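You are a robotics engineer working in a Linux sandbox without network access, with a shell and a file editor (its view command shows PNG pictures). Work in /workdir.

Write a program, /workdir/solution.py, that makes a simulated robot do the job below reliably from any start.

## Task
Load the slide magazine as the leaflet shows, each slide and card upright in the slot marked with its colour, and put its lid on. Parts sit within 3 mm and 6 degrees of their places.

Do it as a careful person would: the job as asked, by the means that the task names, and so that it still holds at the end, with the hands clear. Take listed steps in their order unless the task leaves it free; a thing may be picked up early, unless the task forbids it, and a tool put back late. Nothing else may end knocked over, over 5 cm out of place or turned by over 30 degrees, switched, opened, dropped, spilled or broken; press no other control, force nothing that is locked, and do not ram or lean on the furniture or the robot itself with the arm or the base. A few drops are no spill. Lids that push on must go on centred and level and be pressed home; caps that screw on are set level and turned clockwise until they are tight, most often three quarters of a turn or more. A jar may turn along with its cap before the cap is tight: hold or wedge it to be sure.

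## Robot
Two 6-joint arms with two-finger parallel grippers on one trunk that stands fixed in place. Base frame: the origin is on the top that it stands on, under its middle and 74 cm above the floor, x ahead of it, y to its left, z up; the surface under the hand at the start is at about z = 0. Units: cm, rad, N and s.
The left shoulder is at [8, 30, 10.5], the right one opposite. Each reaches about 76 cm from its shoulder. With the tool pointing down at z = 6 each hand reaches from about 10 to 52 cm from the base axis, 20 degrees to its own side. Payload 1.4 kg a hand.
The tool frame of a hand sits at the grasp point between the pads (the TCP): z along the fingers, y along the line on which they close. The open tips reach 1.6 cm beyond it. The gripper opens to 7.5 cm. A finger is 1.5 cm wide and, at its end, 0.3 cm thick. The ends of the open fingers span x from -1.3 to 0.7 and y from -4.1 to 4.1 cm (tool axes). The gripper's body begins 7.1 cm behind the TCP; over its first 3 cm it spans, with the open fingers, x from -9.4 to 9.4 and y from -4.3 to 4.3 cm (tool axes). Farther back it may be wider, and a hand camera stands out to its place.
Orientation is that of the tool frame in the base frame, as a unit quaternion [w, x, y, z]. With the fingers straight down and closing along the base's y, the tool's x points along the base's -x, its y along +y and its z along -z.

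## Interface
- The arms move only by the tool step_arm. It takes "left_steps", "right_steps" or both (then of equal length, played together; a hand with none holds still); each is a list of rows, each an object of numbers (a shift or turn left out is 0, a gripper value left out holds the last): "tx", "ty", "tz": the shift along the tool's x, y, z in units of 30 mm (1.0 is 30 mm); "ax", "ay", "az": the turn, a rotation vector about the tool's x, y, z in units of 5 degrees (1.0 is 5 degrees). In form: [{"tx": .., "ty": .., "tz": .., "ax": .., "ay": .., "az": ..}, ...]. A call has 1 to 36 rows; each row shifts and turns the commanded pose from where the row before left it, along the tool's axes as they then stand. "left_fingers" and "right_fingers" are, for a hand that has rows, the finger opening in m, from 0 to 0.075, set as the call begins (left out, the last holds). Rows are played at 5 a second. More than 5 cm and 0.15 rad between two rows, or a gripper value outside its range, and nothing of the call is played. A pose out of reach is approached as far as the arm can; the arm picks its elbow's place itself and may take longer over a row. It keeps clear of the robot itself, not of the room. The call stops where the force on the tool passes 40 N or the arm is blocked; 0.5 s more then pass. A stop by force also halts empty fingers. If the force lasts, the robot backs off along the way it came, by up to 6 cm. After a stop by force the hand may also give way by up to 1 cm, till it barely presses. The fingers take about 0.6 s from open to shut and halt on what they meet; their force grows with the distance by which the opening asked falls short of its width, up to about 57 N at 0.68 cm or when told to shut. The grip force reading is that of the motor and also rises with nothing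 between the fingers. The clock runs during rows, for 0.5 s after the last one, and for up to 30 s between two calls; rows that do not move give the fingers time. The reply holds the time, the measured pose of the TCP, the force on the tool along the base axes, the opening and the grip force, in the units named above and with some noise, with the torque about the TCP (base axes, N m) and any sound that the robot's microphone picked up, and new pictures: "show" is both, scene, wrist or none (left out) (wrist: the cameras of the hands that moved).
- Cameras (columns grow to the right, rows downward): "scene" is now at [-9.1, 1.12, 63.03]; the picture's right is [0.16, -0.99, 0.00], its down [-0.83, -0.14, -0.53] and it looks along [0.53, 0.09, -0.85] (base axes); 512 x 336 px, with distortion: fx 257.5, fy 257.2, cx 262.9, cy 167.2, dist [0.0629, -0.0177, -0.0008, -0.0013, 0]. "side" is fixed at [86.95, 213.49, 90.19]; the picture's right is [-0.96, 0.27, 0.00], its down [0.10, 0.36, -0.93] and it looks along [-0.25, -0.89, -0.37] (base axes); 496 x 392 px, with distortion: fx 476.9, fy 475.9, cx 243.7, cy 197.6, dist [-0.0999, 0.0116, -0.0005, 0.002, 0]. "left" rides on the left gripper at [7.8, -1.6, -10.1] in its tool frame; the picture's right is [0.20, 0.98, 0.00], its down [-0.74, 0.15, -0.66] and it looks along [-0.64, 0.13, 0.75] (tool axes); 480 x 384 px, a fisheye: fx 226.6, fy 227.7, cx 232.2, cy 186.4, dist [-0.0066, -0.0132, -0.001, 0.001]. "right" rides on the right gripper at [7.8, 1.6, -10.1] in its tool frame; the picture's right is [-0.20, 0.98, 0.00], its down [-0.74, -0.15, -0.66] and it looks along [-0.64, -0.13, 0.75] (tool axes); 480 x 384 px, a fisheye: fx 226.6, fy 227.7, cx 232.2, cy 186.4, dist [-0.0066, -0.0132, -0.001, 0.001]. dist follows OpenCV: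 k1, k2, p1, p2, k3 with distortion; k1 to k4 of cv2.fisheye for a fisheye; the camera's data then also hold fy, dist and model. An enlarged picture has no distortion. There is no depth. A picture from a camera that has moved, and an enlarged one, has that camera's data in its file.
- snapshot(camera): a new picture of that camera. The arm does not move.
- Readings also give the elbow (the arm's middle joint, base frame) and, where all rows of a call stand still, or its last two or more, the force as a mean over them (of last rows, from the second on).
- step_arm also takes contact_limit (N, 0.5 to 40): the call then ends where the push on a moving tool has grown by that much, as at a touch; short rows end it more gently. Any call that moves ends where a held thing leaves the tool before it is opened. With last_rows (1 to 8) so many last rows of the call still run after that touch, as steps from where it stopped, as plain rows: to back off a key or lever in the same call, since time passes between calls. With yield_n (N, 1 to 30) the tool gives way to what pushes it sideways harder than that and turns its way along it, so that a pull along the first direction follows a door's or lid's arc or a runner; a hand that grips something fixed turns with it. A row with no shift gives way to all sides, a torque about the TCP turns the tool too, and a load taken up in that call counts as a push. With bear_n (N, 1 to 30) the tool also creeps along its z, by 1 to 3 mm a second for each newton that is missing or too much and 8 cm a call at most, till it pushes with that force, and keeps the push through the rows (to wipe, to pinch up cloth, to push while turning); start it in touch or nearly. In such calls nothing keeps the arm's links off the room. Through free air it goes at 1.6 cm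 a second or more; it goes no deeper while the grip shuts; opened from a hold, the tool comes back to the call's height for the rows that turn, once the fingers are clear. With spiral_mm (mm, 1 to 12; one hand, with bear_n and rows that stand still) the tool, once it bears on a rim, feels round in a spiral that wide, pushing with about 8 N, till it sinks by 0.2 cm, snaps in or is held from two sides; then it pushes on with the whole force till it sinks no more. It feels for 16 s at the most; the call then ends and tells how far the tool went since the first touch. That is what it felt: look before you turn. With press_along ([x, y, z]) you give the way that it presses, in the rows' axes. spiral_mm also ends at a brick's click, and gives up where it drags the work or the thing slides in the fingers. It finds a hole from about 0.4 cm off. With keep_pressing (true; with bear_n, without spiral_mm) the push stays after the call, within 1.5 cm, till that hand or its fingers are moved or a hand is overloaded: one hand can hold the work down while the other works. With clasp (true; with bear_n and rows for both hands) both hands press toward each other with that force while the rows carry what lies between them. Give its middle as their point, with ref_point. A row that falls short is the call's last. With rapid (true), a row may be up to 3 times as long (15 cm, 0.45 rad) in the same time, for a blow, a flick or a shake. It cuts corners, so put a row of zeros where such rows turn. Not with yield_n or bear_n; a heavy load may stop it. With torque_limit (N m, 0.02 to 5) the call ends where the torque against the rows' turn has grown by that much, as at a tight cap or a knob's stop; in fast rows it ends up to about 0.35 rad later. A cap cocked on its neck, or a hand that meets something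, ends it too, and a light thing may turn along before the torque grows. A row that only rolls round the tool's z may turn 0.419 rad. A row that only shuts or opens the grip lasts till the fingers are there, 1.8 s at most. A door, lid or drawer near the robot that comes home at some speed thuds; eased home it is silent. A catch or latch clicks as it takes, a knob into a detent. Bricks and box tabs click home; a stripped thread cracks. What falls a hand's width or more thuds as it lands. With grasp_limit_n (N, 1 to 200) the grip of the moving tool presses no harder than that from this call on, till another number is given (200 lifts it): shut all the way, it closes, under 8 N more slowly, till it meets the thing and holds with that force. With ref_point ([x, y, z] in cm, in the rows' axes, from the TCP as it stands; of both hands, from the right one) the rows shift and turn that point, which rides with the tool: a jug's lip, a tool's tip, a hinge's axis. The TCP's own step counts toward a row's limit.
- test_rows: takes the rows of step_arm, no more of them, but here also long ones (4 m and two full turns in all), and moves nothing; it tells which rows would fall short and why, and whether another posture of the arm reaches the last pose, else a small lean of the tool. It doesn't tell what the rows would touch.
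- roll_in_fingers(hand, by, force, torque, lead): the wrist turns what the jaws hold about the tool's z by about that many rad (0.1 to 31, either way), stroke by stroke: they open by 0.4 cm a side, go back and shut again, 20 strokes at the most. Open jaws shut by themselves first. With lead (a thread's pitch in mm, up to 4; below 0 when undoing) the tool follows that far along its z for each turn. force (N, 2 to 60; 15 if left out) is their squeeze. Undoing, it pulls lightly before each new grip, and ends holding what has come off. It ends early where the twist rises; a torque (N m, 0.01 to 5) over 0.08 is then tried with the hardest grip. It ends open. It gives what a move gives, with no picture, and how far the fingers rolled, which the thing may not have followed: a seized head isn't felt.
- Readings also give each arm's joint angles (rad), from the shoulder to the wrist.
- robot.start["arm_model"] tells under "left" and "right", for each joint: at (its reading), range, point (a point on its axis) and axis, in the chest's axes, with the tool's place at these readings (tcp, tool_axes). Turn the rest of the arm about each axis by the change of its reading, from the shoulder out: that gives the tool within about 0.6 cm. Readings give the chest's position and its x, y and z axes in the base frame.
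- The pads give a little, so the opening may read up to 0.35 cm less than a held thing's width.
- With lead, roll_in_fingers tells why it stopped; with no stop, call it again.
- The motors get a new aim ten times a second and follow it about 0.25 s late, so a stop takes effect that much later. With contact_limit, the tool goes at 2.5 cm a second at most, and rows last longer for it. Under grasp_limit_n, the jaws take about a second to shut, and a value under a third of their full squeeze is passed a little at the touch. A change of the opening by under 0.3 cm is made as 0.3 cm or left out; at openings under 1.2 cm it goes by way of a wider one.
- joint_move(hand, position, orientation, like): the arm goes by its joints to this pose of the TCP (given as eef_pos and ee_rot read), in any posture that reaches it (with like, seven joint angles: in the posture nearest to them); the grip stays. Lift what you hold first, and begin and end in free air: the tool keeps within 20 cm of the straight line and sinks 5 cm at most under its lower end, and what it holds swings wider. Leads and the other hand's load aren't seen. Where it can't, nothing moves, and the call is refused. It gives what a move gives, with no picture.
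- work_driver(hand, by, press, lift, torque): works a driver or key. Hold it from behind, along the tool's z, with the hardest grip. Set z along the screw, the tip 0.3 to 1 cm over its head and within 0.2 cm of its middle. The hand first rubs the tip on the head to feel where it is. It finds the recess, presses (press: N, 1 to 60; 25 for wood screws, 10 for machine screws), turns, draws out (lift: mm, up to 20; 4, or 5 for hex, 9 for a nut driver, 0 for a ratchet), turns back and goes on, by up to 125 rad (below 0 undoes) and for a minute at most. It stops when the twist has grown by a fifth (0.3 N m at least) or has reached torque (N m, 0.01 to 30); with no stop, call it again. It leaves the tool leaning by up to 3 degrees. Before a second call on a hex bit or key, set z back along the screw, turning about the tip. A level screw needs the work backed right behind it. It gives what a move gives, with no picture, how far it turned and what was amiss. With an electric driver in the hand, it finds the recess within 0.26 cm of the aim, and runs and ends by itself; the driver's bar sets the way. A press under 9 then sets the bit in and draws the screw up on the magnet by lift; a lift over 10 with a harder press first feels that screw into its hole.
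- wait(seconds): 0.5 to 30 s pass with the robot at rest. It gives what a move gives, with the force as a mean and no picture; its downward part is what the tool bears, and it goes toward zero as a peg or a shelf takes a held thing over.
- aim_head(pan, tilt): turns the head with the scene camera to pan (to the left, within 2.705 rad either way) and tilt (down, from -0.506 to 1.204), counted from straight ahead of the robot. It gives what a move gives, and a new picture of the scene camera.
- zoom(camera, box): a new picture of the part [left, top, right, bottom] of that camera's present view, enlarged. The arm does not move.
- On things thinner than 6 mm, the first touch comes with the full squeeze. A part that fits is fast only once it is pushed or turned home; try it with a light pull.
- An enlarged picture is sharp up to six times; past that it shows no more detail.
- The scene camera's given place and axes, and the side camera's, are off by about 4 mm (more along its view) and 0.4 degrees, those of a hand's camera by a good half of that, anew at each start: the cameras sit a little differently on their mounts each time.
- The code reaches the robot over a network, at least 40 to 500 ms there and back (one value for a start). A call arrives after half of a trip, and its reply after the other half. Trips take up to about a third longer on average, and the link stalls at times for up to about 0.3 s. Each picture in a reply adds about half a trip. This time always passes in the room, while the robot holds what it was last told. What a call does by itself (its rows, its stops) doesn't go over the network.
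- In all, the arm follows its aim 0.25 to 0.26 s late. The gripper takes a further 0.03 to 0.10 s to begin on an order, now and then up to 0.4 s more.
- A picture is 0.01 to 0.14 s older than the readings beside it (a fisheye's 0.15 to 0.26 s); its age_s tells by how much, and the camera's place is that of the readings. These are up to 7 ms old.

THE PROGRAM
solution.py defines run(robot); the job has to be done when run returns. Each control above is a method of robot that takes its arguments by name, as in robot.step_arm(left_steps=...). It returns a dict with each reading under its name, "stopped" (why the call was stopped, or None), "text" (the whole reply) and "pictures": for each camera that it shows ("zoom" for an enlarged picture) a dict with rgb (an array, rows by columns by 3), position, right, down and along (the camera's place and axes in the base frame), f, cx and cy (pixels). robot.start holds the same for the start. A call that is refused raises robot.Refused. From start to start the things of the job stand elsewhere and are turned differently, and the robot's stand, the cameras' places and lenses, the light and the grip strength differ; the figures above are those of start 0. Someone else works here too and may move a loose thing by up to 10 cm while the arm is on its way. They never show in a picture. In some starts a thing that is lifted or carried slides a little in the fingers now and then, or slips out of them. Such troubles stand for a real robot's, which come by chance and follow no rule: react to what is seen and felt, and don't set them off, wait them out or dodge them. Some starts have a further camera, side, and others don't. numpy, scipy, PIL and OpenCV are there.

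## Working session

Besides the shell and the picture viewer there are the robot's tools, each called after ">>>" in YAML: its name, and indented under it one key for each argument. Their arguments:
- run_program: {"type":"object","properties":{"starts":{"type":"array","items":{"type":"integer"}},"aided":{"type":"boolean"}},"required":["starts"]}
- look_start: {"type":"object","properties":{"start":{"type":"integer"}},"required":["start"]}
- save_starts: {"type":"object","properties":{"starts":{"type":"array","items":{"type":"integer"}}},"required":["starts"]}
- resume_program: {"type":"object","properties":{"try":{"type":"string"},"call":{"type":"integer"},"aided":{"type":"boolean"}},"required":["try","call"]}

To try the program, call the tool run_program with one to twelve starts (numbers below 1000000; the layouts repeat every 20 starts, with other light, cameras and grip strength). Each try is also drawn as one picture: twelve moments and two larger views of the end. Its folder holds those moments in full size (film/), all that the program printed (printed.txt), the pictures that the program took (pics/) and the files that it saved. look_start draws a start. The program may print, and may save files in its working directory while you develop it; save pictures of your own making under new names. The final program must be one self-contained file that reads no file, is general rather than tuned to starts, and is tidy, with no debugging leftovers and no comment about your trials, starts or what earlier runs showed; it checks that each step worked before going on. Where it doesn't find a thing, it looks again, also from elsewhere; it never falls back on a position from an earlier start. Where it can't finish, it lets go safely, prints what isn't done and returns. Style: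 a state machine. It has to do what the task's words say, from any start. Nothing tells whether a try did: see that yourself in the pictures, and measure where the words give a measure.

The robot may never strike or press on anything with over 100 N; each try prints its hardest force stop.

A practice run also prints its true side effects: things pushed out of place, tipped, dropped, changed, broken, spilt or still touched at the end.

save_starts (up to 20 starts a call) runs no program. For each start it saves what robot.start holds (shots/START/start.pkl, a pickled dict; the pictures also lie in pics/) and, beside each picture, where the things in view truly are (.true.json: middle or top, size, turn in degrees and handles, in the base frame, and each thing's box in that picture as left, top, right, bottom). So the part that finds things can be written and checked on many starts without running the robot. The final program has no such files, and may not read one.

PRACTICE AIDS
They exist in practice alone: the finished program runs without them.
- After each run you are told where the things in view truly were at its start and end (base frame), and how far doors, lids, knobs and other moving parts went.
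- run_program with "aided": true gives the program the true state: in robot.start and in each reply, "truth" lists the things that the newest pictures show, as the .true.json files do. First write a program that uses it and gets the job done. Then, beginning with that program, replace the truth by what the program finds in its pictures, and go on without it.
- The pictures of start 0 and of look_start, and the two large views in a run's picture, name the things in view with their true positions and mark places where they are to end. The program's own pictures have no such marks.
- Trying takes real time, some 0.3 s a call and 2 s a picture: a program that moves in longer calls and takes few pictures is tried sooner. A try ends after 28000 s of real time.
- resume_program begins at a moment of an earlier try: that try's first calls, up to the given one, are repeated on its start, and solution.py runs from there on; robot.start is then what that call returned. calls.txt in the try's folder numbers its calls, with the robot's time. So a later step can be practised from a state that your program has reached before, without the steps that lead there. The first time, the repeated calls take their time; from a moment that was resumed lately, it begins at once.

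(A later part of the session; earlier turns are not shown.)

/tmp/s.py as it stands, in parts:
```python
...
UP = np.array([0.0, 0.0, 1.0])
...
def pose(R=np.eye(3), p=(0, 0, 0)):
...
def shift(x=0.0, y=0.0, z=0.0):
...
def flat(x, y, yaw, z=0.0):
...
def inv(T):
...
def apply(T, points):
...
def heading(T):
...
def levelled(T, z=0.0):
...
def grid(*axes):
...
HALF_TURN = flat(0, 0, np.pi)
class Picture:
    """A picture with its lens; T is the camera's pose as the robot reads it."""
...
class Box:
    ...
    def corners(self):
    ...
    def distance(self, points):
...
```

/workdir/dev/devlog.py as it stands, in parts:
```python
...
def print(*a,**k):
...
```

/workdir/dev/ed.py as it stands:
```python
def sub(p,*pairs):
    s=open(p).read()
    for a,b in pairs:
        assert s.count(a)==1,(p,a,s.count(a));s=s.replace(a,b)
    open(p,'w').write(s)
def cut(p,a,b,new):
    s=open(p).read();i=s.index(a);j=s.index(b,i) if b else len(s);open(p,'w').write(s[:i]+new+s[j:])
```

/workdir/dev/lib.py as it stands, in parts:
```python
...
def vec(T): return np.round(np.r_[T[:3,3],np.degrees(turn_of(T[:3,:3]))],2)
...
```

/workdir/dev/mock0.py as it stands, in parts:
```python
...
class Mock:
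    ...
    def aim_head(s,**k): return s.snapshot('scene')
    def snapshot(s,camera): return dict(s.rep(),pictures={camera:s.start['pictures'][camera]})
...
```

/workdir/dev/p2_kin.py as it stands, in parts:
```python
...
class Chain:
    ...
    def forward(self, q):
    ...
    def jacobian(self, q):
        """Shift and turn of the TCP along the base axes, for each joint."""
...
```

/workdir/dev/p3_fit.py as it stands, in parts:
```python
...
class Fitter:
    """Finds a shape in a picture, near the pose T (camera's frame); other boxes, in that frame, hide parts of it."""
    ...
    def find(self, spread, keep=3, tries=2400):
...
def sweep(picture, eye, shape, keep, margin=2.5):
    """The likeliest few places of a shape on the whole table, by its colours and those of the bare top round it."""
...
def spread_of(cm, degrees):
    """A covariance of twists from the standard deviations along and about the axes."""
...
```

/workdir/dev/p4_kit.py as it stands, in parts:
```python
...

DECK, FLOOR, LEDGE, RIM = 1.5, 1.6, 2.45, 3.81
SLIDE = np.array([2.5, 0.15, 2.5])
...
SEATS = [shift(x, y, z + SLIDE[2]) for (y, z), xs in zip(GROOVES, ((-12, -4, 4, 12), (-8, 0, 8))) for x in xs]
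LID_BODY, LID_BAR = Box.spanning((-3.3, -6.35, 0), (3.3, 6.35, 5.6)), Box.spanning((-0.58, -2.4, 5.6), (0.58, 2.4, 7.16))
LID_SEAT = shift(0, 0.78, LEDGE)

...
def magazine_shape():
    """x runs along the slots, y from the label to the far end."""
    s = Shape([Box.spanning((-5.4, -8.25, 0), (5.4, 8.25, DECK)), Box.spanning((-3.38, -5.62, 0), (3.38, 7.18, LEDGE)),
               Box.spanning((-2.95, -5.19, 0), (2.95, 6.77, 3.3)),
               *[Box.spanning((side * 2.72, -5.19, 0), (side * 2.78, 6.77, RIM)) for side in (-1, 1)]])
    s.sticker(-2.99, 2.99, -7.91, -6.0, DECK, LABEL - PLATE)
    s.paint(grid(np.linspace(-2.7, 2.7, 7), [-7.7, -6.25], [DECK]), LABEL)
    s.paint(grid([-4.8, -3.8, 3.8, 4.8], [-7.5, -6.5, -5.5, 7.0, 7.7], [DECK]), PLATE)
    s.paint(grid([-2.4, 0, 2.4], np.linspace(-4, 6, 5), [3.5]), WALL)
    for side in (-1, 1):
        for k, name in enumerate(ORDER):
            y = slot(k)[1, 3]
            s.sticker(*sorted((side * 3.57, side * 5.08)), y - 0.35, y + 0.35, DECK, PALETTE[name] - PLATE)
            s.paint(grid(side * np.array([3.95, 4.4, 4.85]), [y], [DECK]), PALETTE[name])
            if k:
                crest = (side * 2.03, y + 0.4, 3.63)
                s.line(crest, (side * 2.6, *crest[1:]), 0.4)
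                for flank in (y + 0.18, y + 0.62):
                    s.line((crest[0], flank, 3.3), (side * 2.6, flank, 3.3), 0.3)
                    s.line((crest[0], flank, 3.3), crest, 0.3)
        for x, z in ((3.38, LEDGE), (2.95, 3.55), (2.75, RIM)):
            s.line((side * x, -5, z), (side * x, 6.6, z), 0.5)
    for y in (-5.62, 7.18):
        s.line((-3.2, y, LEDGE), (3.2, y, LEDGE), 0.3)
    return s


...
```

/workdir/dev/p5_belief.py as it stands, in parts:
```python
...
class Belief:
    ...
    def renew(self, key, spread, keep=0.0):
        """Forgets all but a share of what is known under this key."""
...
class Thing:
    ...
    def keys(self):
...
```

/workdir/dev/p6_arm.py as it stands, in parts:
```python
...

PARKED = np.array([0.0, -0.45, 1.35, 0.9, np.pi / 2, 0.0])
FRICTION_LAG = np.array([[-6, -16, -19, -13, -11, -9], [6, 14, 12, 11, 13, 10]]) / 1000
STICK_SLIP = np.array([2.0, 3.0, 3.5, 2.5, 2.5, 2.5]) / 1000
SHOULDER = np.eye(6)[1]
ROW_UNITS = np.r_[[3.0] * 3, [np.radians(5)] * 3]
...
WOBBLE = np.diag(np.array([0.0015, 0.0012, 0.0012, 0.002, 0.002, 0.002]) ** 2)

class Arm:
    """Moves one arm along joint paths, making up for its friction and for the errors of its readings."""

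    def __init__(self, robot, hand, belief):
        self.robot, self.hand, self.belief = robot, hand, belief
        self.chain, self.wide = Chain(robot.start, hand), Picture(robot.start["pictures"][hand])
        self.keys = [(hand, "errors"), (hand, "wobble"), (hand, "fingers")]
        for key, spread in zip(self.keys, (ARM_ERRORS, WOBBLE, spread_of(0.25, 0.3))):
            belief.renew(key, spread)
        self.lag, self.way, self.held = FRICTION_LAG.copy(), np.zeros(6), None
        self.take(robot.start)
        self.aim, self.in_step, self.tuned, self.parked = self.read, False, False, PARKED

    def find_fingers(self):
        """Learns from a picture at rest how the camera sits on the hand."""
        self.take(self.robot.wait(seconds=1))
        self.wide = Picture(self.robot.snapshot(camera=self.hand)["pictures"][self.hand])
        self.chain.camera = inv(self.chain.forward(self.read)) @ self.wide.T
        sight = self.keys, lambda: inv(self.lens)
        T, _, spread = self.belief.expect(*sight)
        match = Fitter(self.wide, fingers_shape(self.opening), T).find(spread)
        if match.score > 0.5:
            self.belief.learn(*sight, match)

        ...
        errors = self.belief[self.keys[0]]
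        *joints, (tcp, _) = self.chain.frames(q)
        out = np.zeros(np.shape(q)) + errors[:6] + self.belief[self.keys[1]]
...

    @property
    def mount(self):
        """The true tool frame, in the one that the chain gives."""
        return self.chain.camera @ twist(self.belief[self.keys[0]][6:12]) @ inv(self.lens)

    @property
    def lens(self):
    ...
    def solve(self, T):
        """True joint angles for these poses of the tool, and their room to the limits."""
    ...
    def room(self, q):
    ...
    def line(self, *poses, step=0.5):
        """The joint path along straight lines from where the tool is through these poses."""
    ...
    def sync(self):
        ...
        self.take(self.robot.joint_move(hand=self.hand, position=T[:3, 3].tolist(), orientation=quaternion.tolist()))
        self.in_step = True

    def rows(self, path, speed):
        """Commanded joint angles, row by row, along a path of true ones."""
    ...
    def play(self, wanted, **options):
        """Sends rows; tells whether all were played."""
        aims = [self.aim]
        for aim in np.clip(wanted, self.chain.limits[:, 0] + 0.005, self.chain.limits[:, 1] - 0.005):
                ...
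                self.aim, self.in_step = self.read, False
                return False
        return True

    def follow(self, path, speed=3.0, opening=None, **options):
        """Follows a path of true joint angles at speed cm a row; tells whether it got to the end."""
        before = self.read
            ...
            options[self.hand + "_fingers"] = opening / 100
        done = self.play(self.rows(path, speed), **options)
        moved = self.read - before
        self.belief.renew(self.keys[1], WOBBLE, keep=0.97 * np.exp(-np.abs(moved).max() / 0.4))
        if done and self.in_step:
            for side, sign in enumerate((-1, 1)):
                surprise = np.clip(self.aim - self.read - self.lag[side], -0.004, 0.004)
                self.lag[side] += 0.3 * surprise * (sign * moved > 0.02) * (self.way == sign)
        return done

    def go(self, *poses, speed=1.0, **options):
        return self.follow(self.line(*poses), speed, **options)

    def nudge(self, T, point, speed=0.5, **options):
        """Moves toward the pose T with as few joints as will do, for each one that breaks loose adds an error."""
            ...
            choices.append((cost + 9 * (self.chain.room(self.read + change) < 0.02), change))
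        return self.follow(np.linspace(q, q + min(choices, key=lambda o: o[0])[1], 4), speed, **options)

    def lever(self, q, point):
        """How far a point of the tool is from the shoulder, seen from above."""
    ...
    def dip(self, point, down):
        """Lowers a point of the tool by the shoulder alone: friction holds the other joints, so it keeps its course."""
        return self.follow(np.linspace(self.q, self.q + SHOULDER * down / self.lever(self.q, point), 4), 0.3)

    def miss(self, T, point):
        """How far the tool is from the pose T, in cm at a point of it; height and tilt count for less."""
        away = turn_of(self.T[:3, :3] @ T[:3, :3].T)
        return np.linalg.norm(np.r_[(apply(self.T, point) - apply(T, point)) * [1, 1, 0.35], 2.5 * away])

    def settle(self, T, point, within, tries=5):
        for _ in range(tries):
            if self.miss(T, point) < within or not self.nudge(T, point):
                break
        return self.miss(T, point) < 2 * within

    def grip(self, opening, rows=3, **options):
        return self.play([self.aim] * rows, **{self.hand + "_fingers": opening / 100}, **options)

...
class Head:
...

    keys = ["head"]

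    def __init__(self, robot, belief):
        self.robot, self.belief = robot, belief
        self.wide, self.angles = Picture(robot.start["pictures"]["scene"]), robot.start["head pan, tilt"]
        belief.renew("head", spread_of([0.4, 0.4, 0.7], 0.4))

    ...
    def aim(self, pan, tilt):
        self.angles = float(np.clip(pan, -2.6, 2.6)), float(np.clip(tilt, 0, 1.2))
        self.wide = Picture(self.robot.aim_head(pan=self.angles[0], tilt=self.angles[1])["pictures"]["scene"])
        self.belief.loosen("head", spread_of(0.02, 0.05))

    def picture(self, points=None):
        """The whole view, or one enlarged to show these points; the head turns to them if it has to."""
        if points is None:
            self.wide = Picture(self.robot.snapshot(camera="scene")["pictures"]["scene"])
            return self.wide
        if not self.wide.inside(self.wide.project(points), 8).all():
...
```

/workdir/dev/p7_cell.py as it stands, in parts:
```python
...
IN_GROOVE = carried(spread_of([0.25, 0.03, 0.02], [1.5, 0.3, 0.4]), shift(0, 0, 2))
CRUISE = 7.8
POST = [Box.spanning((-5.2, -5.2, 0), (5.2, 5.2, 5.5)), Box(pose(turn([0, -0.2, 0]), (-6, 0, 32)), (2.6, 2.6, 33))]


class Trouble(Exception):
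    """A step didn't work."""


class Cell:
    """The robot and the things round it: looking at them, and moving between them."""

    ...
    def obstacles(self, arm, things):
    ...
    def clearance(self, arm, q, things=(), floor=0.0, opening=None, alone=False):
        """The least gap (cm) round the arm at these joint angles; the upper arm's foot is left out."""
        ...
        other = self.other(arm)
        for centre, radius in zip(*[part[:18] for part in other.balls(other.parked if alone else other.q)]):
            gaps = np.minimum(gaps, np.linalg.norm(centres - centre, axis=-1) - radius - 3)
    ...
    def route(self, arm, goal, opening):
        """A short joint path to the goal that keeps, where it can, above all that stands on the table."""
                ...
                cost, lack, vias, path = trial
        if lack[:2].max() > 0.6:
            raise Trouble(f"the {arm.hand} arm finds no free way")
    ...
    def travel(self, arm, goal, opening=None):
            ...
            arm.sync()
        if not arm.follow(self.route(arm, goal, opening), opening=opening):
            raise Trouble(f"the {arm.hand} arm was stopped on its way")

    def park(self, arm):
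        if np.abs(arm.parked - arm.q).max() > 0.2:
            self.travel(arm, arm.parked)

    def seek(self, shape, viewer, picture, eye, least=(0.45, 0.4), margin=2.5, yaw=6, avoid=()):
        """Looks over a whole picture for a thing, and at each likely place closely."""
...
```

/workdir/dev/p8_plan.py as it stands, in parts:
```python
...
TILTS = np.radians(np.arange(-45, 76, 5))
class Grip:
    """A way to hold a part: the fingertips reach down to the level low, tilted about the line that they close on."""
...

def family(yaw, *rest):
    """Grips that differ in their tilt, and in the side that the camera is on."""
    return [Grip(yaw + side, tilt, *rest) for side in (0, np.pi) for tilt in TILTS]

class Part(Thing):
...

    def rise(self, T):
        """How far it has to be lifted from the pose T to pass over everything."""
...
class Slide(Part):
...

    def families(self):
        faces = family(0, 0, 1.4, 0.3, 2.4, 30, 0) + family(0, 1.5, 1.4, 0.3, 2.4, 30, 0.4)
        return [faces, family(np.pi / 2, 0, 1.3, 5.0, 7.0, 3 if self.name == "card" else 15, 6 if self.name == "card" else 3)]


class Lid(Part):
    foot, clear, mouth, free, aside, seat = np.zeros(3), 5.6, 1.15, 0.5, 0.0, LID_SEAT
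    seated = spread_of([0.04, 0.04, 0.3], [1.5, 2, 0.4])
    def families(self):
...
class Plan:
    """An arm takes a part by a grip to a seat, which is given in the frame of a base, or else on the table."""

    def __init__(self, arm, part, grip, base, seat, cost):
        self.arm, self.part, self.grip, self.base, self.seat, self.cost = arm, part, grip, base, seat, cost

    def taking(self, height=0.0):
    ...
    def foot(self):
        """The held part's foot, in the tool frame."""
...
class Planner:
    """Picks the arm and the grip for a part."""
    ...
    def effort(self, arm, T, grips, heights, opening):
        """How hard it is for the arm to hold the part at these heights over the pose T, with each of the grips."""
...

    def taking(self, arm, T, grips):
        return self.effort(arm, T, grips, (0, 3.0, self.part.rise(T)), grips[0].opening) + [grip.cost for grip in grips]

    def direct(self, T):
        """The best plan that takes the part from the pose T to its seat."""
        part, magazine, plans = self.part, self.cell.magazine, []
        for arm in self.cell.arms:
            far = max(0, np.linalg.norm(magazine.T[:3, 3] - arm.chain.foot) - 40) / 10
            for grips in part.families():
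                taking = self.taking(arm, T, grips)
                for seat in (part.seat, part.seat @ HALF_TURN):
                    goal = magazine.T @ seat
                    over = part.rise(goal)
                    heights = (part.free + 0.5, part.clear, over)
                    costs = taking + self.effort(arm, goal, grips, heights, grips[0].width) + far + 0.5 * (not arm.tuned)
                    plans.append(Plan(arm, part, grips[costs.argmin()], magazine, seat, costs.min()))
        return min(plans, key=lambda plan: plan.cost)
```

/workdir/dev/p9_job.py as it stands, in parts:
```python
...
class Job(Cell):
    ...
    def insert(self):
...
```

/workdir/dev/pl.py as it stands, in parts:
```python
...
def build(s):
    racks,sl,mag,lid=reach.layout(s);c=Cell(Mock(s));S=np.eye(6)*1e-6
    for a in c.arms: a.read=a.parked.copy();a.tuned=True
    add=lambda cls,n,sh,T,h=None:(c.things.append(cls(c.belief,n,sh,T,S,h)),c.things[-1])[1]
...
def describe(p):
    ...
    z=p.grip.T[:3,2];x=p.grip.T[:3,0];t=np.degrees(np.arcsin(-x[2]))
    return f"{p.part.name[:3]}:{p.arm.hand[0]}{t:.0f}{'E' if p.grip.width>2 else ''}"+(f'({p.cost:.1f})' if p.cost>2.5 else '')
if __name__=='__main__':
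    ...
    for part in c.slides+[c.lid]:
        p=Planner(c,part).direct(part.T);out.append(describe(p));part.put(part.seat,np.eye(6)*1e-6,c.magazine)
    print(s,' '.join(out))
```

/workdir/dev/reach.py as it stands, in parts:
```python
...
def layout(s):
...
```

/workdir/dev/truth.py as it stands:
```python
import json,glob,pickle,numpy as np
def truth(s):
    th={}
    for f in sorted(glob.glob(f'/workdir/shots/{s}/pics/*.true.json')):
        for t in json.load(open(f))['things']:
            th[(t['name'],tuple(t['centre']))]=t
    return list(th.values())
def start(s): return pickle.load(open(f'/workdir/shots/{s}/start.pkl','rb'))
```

```bash
cd /workdir/dev; python3 - <<'EOF'
from lib import *
from mock0 import Mock
c=Cell(Mock(0));a=c.arms[0]
for q in ([0,-0.05,1.45,1.42,np.pi/2,0],[0,-0.2,1.6,1.42,np.pi/2,0],[0,-0.3,1.6,1.42,np.pi/2,0]):
    T=a.chain.forward(np.array(q));E=T@a.chain.camera
    print(np.round(q,2),T[:3,3].round(),T[:3,2].round(2),E[:3,3].round(),E[:3,2].round(2),a.chain.room(np.array(q)).round(2),c.clearance(a,np.array(q),floor=CRUISE))
EOF
python3 - <<'EOF'
import sys;sys.path.insert(0,'/workdir/dev')
from lib import *
import reach
for s in range(19):
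    r,sl,m,l=reach.layout(s);f=lambda T:f'({T[0,3]:.0f},{T[1,3]:.0f},{np.degrees(heading(T)):.0f})'
    print(s,'mag',f(m),'A',f(r['A']),'B',f(r['B']),'lid',f(l))
EOF
```

```text
[ 0.   -0.05  1.45  1.42  1.57  0.  ] [33. 30. 23.] [ 0.32  0.   -0.95] [23. 28. 30.] [ 0.85  0.13 -0.51] 0.12 8.31592436445532
[ 0.   -0.2   1.6   1.42  1.57  0.  ] [29. 30. 22.] [ 0.32  0.   -0.95] [19. 28. 29.] [ 0.85  0.13 -0.51] 0.12 7.124525272025461
[ 0.   -0.3   1.6   1.42  1.57  0.  ] [28. 30. 24.] [ 0.41  0.   -0.91] [17. 28. 30.] [ 0.9   0.13 -0.42] 0.12 7.124525272025461
0 mag (37,19,-133) A (57,32,-151) B (22,1,-136) lid (30,-13,132)
1 mag (33,24,40) A (60,33,-130) B (18,0,-139) lid (29,-14,41)
2 mag (23,30,-85) A (20,54,-118) B (18,6,-116) lid (39,5,-130)
3 mag (41,15,-135) A (52,38,-146) B (21,3,-128) lid (33,-13,-160)
4 mag (30,-27,-37) A (18,-0,-38) B (48,-46,-35) lid (63,-34,98)
5 mag (35,-22,-38) A (21,-2,-38) B (49,-46,-46) lid (66,-39,30)
6 mag (40,16,-140) A (61,34,-136) B (23,1,-135) lid (32,-20,-92)
7 mag (37,-21,-48) A (18,1,-34) B (53,-39,-38) lid (65,-32,47)
8 mag (41,17,-136) A (56,40,-116) B (22,1,-126) lid (37,-15,-155)
9 mag (42,-15,-53) A (21,-0,-32) B (61,-33,-49) lid (45,-39,-141)
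10 mag (31,32,-131) A (63,32,-122) B (22,4,-133) lid (32,-14,-72)
11 mag (39,18,-130) A (62,30,-145) B (18,-0,-129) lid (34,-14,-21)
12 mag (39,18,-130) A (54,37,-137) B (21,-0,-123) lid (26,-15,145)
13 mag (14,-5,178) A (31,19,-111) B (29,-28,-89) lid (50,-41,-84)
14 mag (44,14,-129) A (52,38,-113) B (21,3,-134) lid (36,-17,109)
15 mag (40,16,-142) A (55,38,-121) B (20,-1,-123) lid (32,-12,-150)
16 mag (38,19,-142) A (62,31,-123) B (22,-1,-130) lid (32,-16,-175)
17 mag (20,-21,-138) A (26,-3,-31) B (51,-40,-16) lid (74,-30,86)
18 mag (35,13,-137) A (47,40,-126) B (15,-1,-134) lid (25,-15,79)
```

```bash
cd /workdir/dev; python3 - <<'EOF'
from ed import *
sub('p4_kit.py',("DECK, FLOOR, LEDGE, RIM = 1.5, 1.6, 2.45, 3.81","DECK, FLOOR, LEDGE, RIM = 1.5, 1.6, 2.6, 3.81"),
 ("(0.58, 2.4, 7.16))\nLID_SEAT = shift(0, 0.78, LEDGE)","(0.58, 2.4, 7.16))\nLID_SEAT = shift(0, 0.8, LEDGE)"),
 ("((3.38, LEDGE), (2.95, 3.55), (2.75, RIM))","((3.38, LEDGE - 0.15), (2.95, 3.55), (2.75, RIM))"),
 ("s.line((-3.2, y, LEDGE), (3.2, y, LEDGE), 0.3)","s.line((-3.2, y, LEDGE - 0.15), (3.2, y, LEDGE - 0.15), 0.3)"),
 ("(3.38, 7.18, LEDGE))","(3.38, 7.18, LEDGE - 0.15))"))
sub('p7_cell.py',('''class Trouble(Exception):
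    """A step didn't work."""


''',''),("        if lack[:2].max() > 0.6:","        if lack[:2].max() > 0.6 or ends[:2, 1].min() < -0.5:"),
('''        if not arm.follow(self.route(arm, goal, opening), opening=opening):
            raise Trouble(f"the {arm.hand} arm was stopped on its way")
''','''        arm.follow(self.route(arm, goal, opening), opening=opening)
'''),('''        if np.abs(arm.parked - arm.q).max() > 0.2:
            self.travel(arm, arm.parked)
''','''        if np.abs(PARKED - arm.q).max() > 0.2:
            self.travel(arm, PARKED)
'''),("other.parked if alone","PARKED if alone"),
("CRUISE = 7.8\n","CRUISE = 7.8\nPARKED, LOOKOUT = np.array([[0.0, -0.45, 1.35, 0.9, np.pi / 2, 0.0], [0.0, -0.2, 1.6, 1.42, np.pi / 2, 0.0]])\n"))
cut('p7_cell.py',"    def seek(self",None,'''    def lookouts(self):
        """Brings one camera after another to a view of the table."""
        for pan in (0, 0.7, -0.7):
            self.head.aim(pan, 1.0)
            yield self.head
        for arm in self.arms:
            for swing in (-0.9, 0, 0.9):
                if self.clearance(arm, LOOKOUT + swing * SWING, self.things) > 3:
                    self.travel(arm, LOOKOUT + swing * SWING)
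                    yield arm
            self.park(arm)

    def seek(self, shape, avoid, margin=2.5, yaw=6):
        """Looks for a thing from one place after another: gives its pose, a close picture and that camera's pose."""
        for viewer in self.lookouts():
            picture, eye, leads = viewer.picture(), viewer.eye, []
            spread = spread_of([1.5, 1.5, viewer.doubt], [viewer.doubt, viewer.doubt, yaw])
            for T in sweep(picture, eye, shape, 6, margin):
                if all(thing.boxes()[0].distance(T[:3, 3] + UP) > 1 for thing in avoid):
                    match = Fitter(picture, shape, inv(eye) @ T).find(spread, keep=1, tries=1000)
                    leads.append((match.score + match.colour, levelled(eye @ match.T)))
            for _, T in sorted(leads, key=lambda lead: -lead[0])[:3]:
                close = viewer.picture(apply(T, shape.corners() * 1.15))
                ways = [Fitter(close, shape, inv(viewer.eye) @ T @ F).find(spread) for F in (np.eye(4), HALF_TURN)]
                best = max(ways, key=lambda m: m.score + m.colour)
                if best.score > 0.45 and best.colour > 0.4:
                    T = levelled(viewer.eye @ best.T)
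                    for arm in self.arms:
                        self.park(arm)
                    return T, close, T @ inv(best.T)
        return None, None, None
''')
sub('p6_arm.py',("PARKED = np.array([0.0, -0.45, 1.35, 0.9, np.pi / 2, 0.0])\n",""),
("SHOULDER = np.eye(6)[1]","STIFFNESS = np.array([80, 85, 82, 15, 10, 10.0])\nSWING, SHOULDER = np.eye(6)[:2]"),
('class Arm:\n','class Trouble(Exception):\n    """A step didn\'t work."""\n\n\nclass Arm:\n'),
("self.aim, self.in_step, self.tuned, self.parked = self.read, False, False, PARKED","self.aim, self.in_step, self.tuned = self.read, False, False"),
('''    def find_fingers(self):''','''    @property
    def doubt(self):
        """About how far off its camera may be, in cm and in degrees."""
        return 0.5 if self.tuned else 2.5

    def find_fingers(self):'''),
('''        self.in_step = True
''','''        self.belief.renew(self.keys[1], WOBBLE)
        self.in_step = True
'''),
('        """Sends rows; tells whether all were played."""\n','        """Sends the rows that take the commanded pose through these joint angles."""\n'),
('''                return False
        return True
''','''                raise Trouble(f"the {self.hand} arm was stopped: {self.reply['stopped']}")
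'''),
("at speed cm a row; tells whether it got to the end.","at speed cm a row."),
("        done = self.play(self.rows(path, speed), **options)","        self.play(self.rows(path, speed), **options)"),
('''        if done and self.in_step:
            for side, sign in enumerate((-1, 1)):
                surprise = np.clip(self.aim - self.read - self.lag[side], -0.004, 0.004)
                self.lag[side] += 0.3 * surprise * (sign * moved > 0.02) * (self.way == sign)
        return done
''','''        for side, sign in enumerate((-1, 1)):
            surprise = np.clip(self.aim - self.read - self.lag[side], -0.004, 0.004)
            self.lag[side] += 0.3 * surprise * (sign * moved > 0.02) * (self.way == sign)
'''),
("        return self.follow(self.line(*poses), speed, **options)","        self.follow(self.line(*poses), speed, **options)"),
("        return self.follow(np.linspace(q, q + min","        self.follow(np.linspace(q, q + min"),
("        return self.follow(np.linspace(self.q, self.q + SHOULDER * down / self.lever(self.q, point), 4), 0.3)\n",
'''        self.follow(np.linspace(self.q, self.q + SHOULDER * down / self.lever(self.q, point), 4), 0.3)

    def stalled(self):
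        """Whether the shoulder trails its command by more than friction makes it."""
        return self.aim[1] - self.read[1] > 0.033

    def push(self, force):
        """Bears down with the fingertips, by commanding each joint as far on as it gives under that force."""
        J, tool = self.chain.jacobian(self.read), self.chain.forward(self.read)[:3, 2]
        give = -force * (J[:3] + np.cross(J[3:].T, TIP * tool).T)[2] / 100 / STIFFNESS
        self.play([*np.linspace(self.aim, self.read + give, 4)[1:], self.read + give])
        self.belief.renew(self.keys[1], 4 * WOBBLE)
'''),
('''            if self.miss(T, point) < within or not self.nudge(T, point):
                break
        return self.miss(T, point) < 2 * within
''','''            if self.miss(T, point) > within:
                self.nudge(T, point)
'''),
("        return self.play([self.aim] * rows","        self.play([self.aim] * rows"),
('''    keys = ["head"]
''','''    keys, doubt = ["head"], 0.4
'''),
('''        self.wide, self.angles = Picture(robot.start["pictures"]["scene"]), robot.start["head pan, tilt"]
''','''        self.wide = Picture(robot.start["pictures"]["scene"])
'''),
('''        self.angles = float(np.clip(pan, -2.6, 2.6)), float(np.clip(tilt, 0, 1.2))
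        self.wide = Picture(self.robot.aim_head(pan=self.angles[0], tilt=self.angles[1])["pictures"]["scene"])
''','''        reply = self.robot.aim_head(pan=float(np.clip(pan, -2.6, 2.6)), tilt=float(np.clip(tilt, 0, 1.2)))
        self.wide = Picture(reply["pictures"]["scene"])
'''),
('''        """The whole view, or one enlarged to show these points; the head turns to them if it has to."""
        if points is None:
            self.wide = Picture(self.robot.snapshot(camera="scene")["pictures"]["scene"])
''','''        """The whole view as the head turned, or one enlarged to show these points; it turns to them if it has to."""
        if points is None:
'''))
sub('p8_plan.py',("np.zeros(3), 5.6, 1.15, 0.5, 0.0, LID_SEAT","np.zeros(3), 5.5, 1.0, 0.35, 0.0, LID_SEAT"),
('''    def __init__(self, arm, part, grip, base, seat, cost):
        self.arm, self.part, self.grip, self.base, self.seat, self.cost = arm, part, grip, base, seat, cost
''','''    def __init__(self, arm, part, grip, base, seat, cost, then=None):
        self.arm, self.part, self.grip, self.base, self.seat = arm, part, grip, base, seat
        self.cost, self.then = cost, then
'''),
("""which is given in the frame of a base, or else on the table.\"\"\"""","""in the frame of a base or else on the table; then another plan may follow.\"\"\""""),
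('''    return [Grip(yaw + side, tilt, *rest) for side in (0, np.pi) for tilt in TILTS]''','''    return [[Grip(yaw + side, tilt, *rest) for tilt in TILTS] for side in (0, np.pi)]'''),
('''    """Grips that differ in their tilt, and in the side that the camera is on."""''','''    """Two families of grips, with the camera on either side; those of one family differ only in their tilt."""'''),
("def family(","def families("),
('''    def families(self):
        faces = family(0, 0, 1.4, 0.3, 2.4, 30, 0) + family(0, 1.5, 1.4, 0.3, 2.4, 30, 0.4)
        return [faces, family(np.pi / 2, 0, 1.3, 5.0, 7.0, 3 if self.name == "card" else 15, 6 if self.name == "card" else 3)]
''','''    def grips(self):
        force, cost = (3, 6) if self.name == "card" else (15, 3)
        return (families(0, 0, 1.4, 0.3, 2.4, 30, 0) + families(0, 1.5, 1.4, 0.3, 2.4, 30, 0.4)
                + families(np.pi / 2, 0, 1.3, 5.0, 7.0, force, cost))
'''),
('''    def families(self):
        return [family(np.pi / 2, 0, 5.85, 1.16, 4.0, 50, 0), family(0, 0, 5.85, 4.8, 7.5, 50, 0.6)]
''','''    def grips(self):
        return families(np.pi / 2, 0, 5.85, 1.16, 4.0, 50, 0) + families(0, 0, 5.85, 4.8, 7.5, 50, 0.6)
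'''))
cut('p8_plan.py',"    def taking(self, arm, T, grips)",None,'''    def taking(self, arm, T, grips):
        return self.effort(arm, T, grips, (0, 3.0, self.part.rise(T)), grips[0].opening) + [grip.cost for grip in grips]

    def seating(self, arm, grips, costs):
        """The best plan to the part's seat, with one of these grips; each has its cost so far."""
        part, magazine, plans = self.part, self.cell.magazine, []
        far = max(0, np.linalg.norm(magazine.T[:3, 3] - arm.chain.foot) - 40) / 10
        for seat in (part.seat, part.seat @ HALF_TURN):
            goal = magazine.T @ seat
            total = costs + self.effort(arm, goal, grips, (part.free + 0.5, part.clear, part.rise(goal)), grips[0].width)
            plans.append(Plan(arm, part, grips[total.argmin()], magazine, seat, total.min() + far + 0.5 * (not arm.tuned)))
        return min(plans, key=lambda plan: plan.cost)

    def spots(self, arm):
        """Poses in which the part could stand on the bare table, in easy reach of the arm."""
        boxes, room = self.cell.obstacles(arm, self.others), np.abs(self.part.shape.corners()[:, :2]).max() + 3
        for reach, swing in grid([26, 34, 42], arm.chain.side * np.arange(-0.75, 1.0, 0.25)):
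            x, y, _ = place = apply(flat(*arm.chain.foot[:2], swing), (reach, 0, 1))
            if min(box.distance(place) for box in boxes) > room:
                for yaw in np.arange(8) * np.pi / 4:
                    yield flat(x, y, swing + yaw, -self.part.foot[2])

    def relays(self, arm, grips, costs):
        """Plans that stand the part on the table, tilt the hand round it to another grip, and go on with that."""
        if np.isfinite(costs).any() and self.seating(arm, grips, 0).cost < np.inf:
            for spot in self.spots(arm):
                there = self.effort(arm, spot, grips, (0, 3.0, self.part.rise(spot)), grips[0].opening)
                if np.isfinite(costs + there).any():
                    then = self.seating(arm, grips, there + [grip.cost for grip in grips])
                    yield Plan(arm, self.part, grips[(costs + there).argmin()], None, spot,
                               (costs + there).min() + then.cost, then)

    def best(self, plan=None):
        """The best plan for the part, from where it stands or from the grip that a plan has it in."""
        ways = [(arm, grips) for arm in self.cell.arms for grips in self.part.grips()]
        if plan:
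            ways = [(arm, grips, np.array([0 if np.allclose(grip.T, plan.grip.T) else np.inf for grip in grips]))
                    for arm, grips in ways if arm is plan.arm]
        else:
            ways = [(arm, grips, self.taking(arm, self.part.T, grips)) for arm, grips in ways]
        plans = [self.seating(*way) for way in ways]
        if min(plan.cost for plan in plans) == np.inf:
            plans += [relay for way in ways if self.part.caged(way[1][0]) for relay in self.relays(*way)]
        return min(plans, key=lambda plan: plan.cost)
''')
sub('p8_plan.py',('''    def rise(self, T):''','''    def caged(self, grip):
        """Whether it stays upright on the table when this grip is eased."""
        return self.name == "lid" or grip.width < 1

    def rise(self, T):'''))
sub('pl.py',("a.parked.copy()","PARKED.copy()"),("Planner(c,part).direct(part.T)","Planner(c,part).best()"),
("+(f'({p.cost:.1f})' if p.cost>2.5 else '')","+(f'({p.cost:.1f})' if p.cost>2.5 else '')+(f'@{vec(p.seat)[[0,1,5]]}>'+describe(p.then) if p.then else '')"))
EOF
time python3 pl.py 17 2 9
```

```text
17 bro:r15 gre:r15 pin:r15 gre:r10 pur:r35@[ 30.88 -53.18 -42.97]>pur:r10 ora:r5 car:r5 bla:r15E(4.2) tea:r5 red:r5 whi:r20@[ 25.02 -47.72 -42.97]>whi:r5 blu:r25@[ 30.88 -53.18 -42.97]>blu:r5 yel:r10 car:r40@[ 30.88 -53.18 -42.97]>car:r10 !!!!lid
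2 bro:l-5 gre:l15 pin:l15 gre:l15 pur:l15 ora:l15 car:l15 bla:l10E(4.0) tea:l10 red:l15 whi:l10 blu:l5 yel:l15 car:l15 lid:l15
9 bro:r-35 gre:r-25 pin:r-25 gre:r-20 pur:r65E(4.7) ora:r30 car:r25 bla:r35 tea:r40 red:r25 whi:r50 blu:r45 yel:r30 car:r55 lid:r25
real	0m15.999s
user	0m16.080s
sys	0m0.052s
```

```bash
cd /workdir/dev; python3 - <<'EOF'
from pl import *
c=build(17)
for p in c.slides: p.put(p.seat,np.eye(6)*1e-6,c.magazine)
P=Planner(c,c.lid);d=np.degrees(TILTS)
for arm in c.arms:
  for g in c.lid.grips():
    t=P.taking(arm,c.lid.T,g);print(arm.hand,g[0].width,'take',d[np.isfinite(t)])
    for seat in (LID_SEAT,LID_SEAT@HALF_TURN):
        goal=c.magazine.T@seat;e=P.effort(arm,goal,g,(.85,5.5,c.lid.rise(goal)),g[0].width);print('     seat',d[np.isfinite(e)])
arm=c.arms[1];g=c.lid.grips()[0]
for g in c.lid.grips()[:2]:
  q,room=arm.solve(np.array([c.lid.T@x.T for x in g]));print(room.round(2));print(c.clearance(arm,q,P.others,opening=4,alone=True).round(1))
print(vec(c.lid.T))
EOF
```

```text
left 1.16 take []
     seat []
     seat [35. 40. 45. 50. 55. 60. 65. 70. 75.]
left 1.16 take []
     seat [35. 40. 45. 50. 55. 60. 65. 70. 75.]
     seat []
left 4.8 take []
     seat [-45.]
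     seat [60. 65. 70. 75.]
left 4.8 take []
     seat [60. 65. 70. 75.]
     seat [-45.]
right 1.16 take [55. 60. 65. 70.]
     seat []
     seat []
right 1.16 take []
     seat []
     seat []
right 4.8 take []
     seat [ 0.  5. 10. 15.]
     seat []
right 4.8 take []
     seat []
     seat [ 0.  5. 10. 15.]
[-4.11 -3.97 -3.8  -3.62 -3.44 -3.24 -3.03 -2.81 -2.59 -2.37 -2.15 -1.92 -1.7  -1.48 -1.27 -1.06 -0.86 -0.67 -0.49 -0.32  0.23  0.47  0.63  0.76  0.86]
[-0.9 -1.  -0.8 -0.3 -0.4 -0.7 -0.8 -0.8 -0.6 -0.4 -0.   0.4  1.   1.7  2.4  3.1  3.9  4.7  4.6  4.4  4.6  3.4  2.2  1.  -0.1]
[-1.02 -1.01 -1.01 -0.32 -0.49 -0.67 -0.86 -1.06 -1.27 -1.48 -1.7  -1.93 -2.16 -2.38 -2.61 -2.83 -3.04 -3.25 -3.45 -3.64 -3.81 -3.97 -4.12 -4.25 -4.37]
[ 4.8  5.8  5.9  4.4  4.6  4.5  3.7  2.9  2.2  1.5  0.9  0.4  0.  -0.3 -0.5 -0.6 -0.6 -0.5 -0.3 -0.3 -1.1 -1.7 -2.3 -2.7 -3.1]
[ 74.1 -30.    0.    0.    0.   86. ]
```

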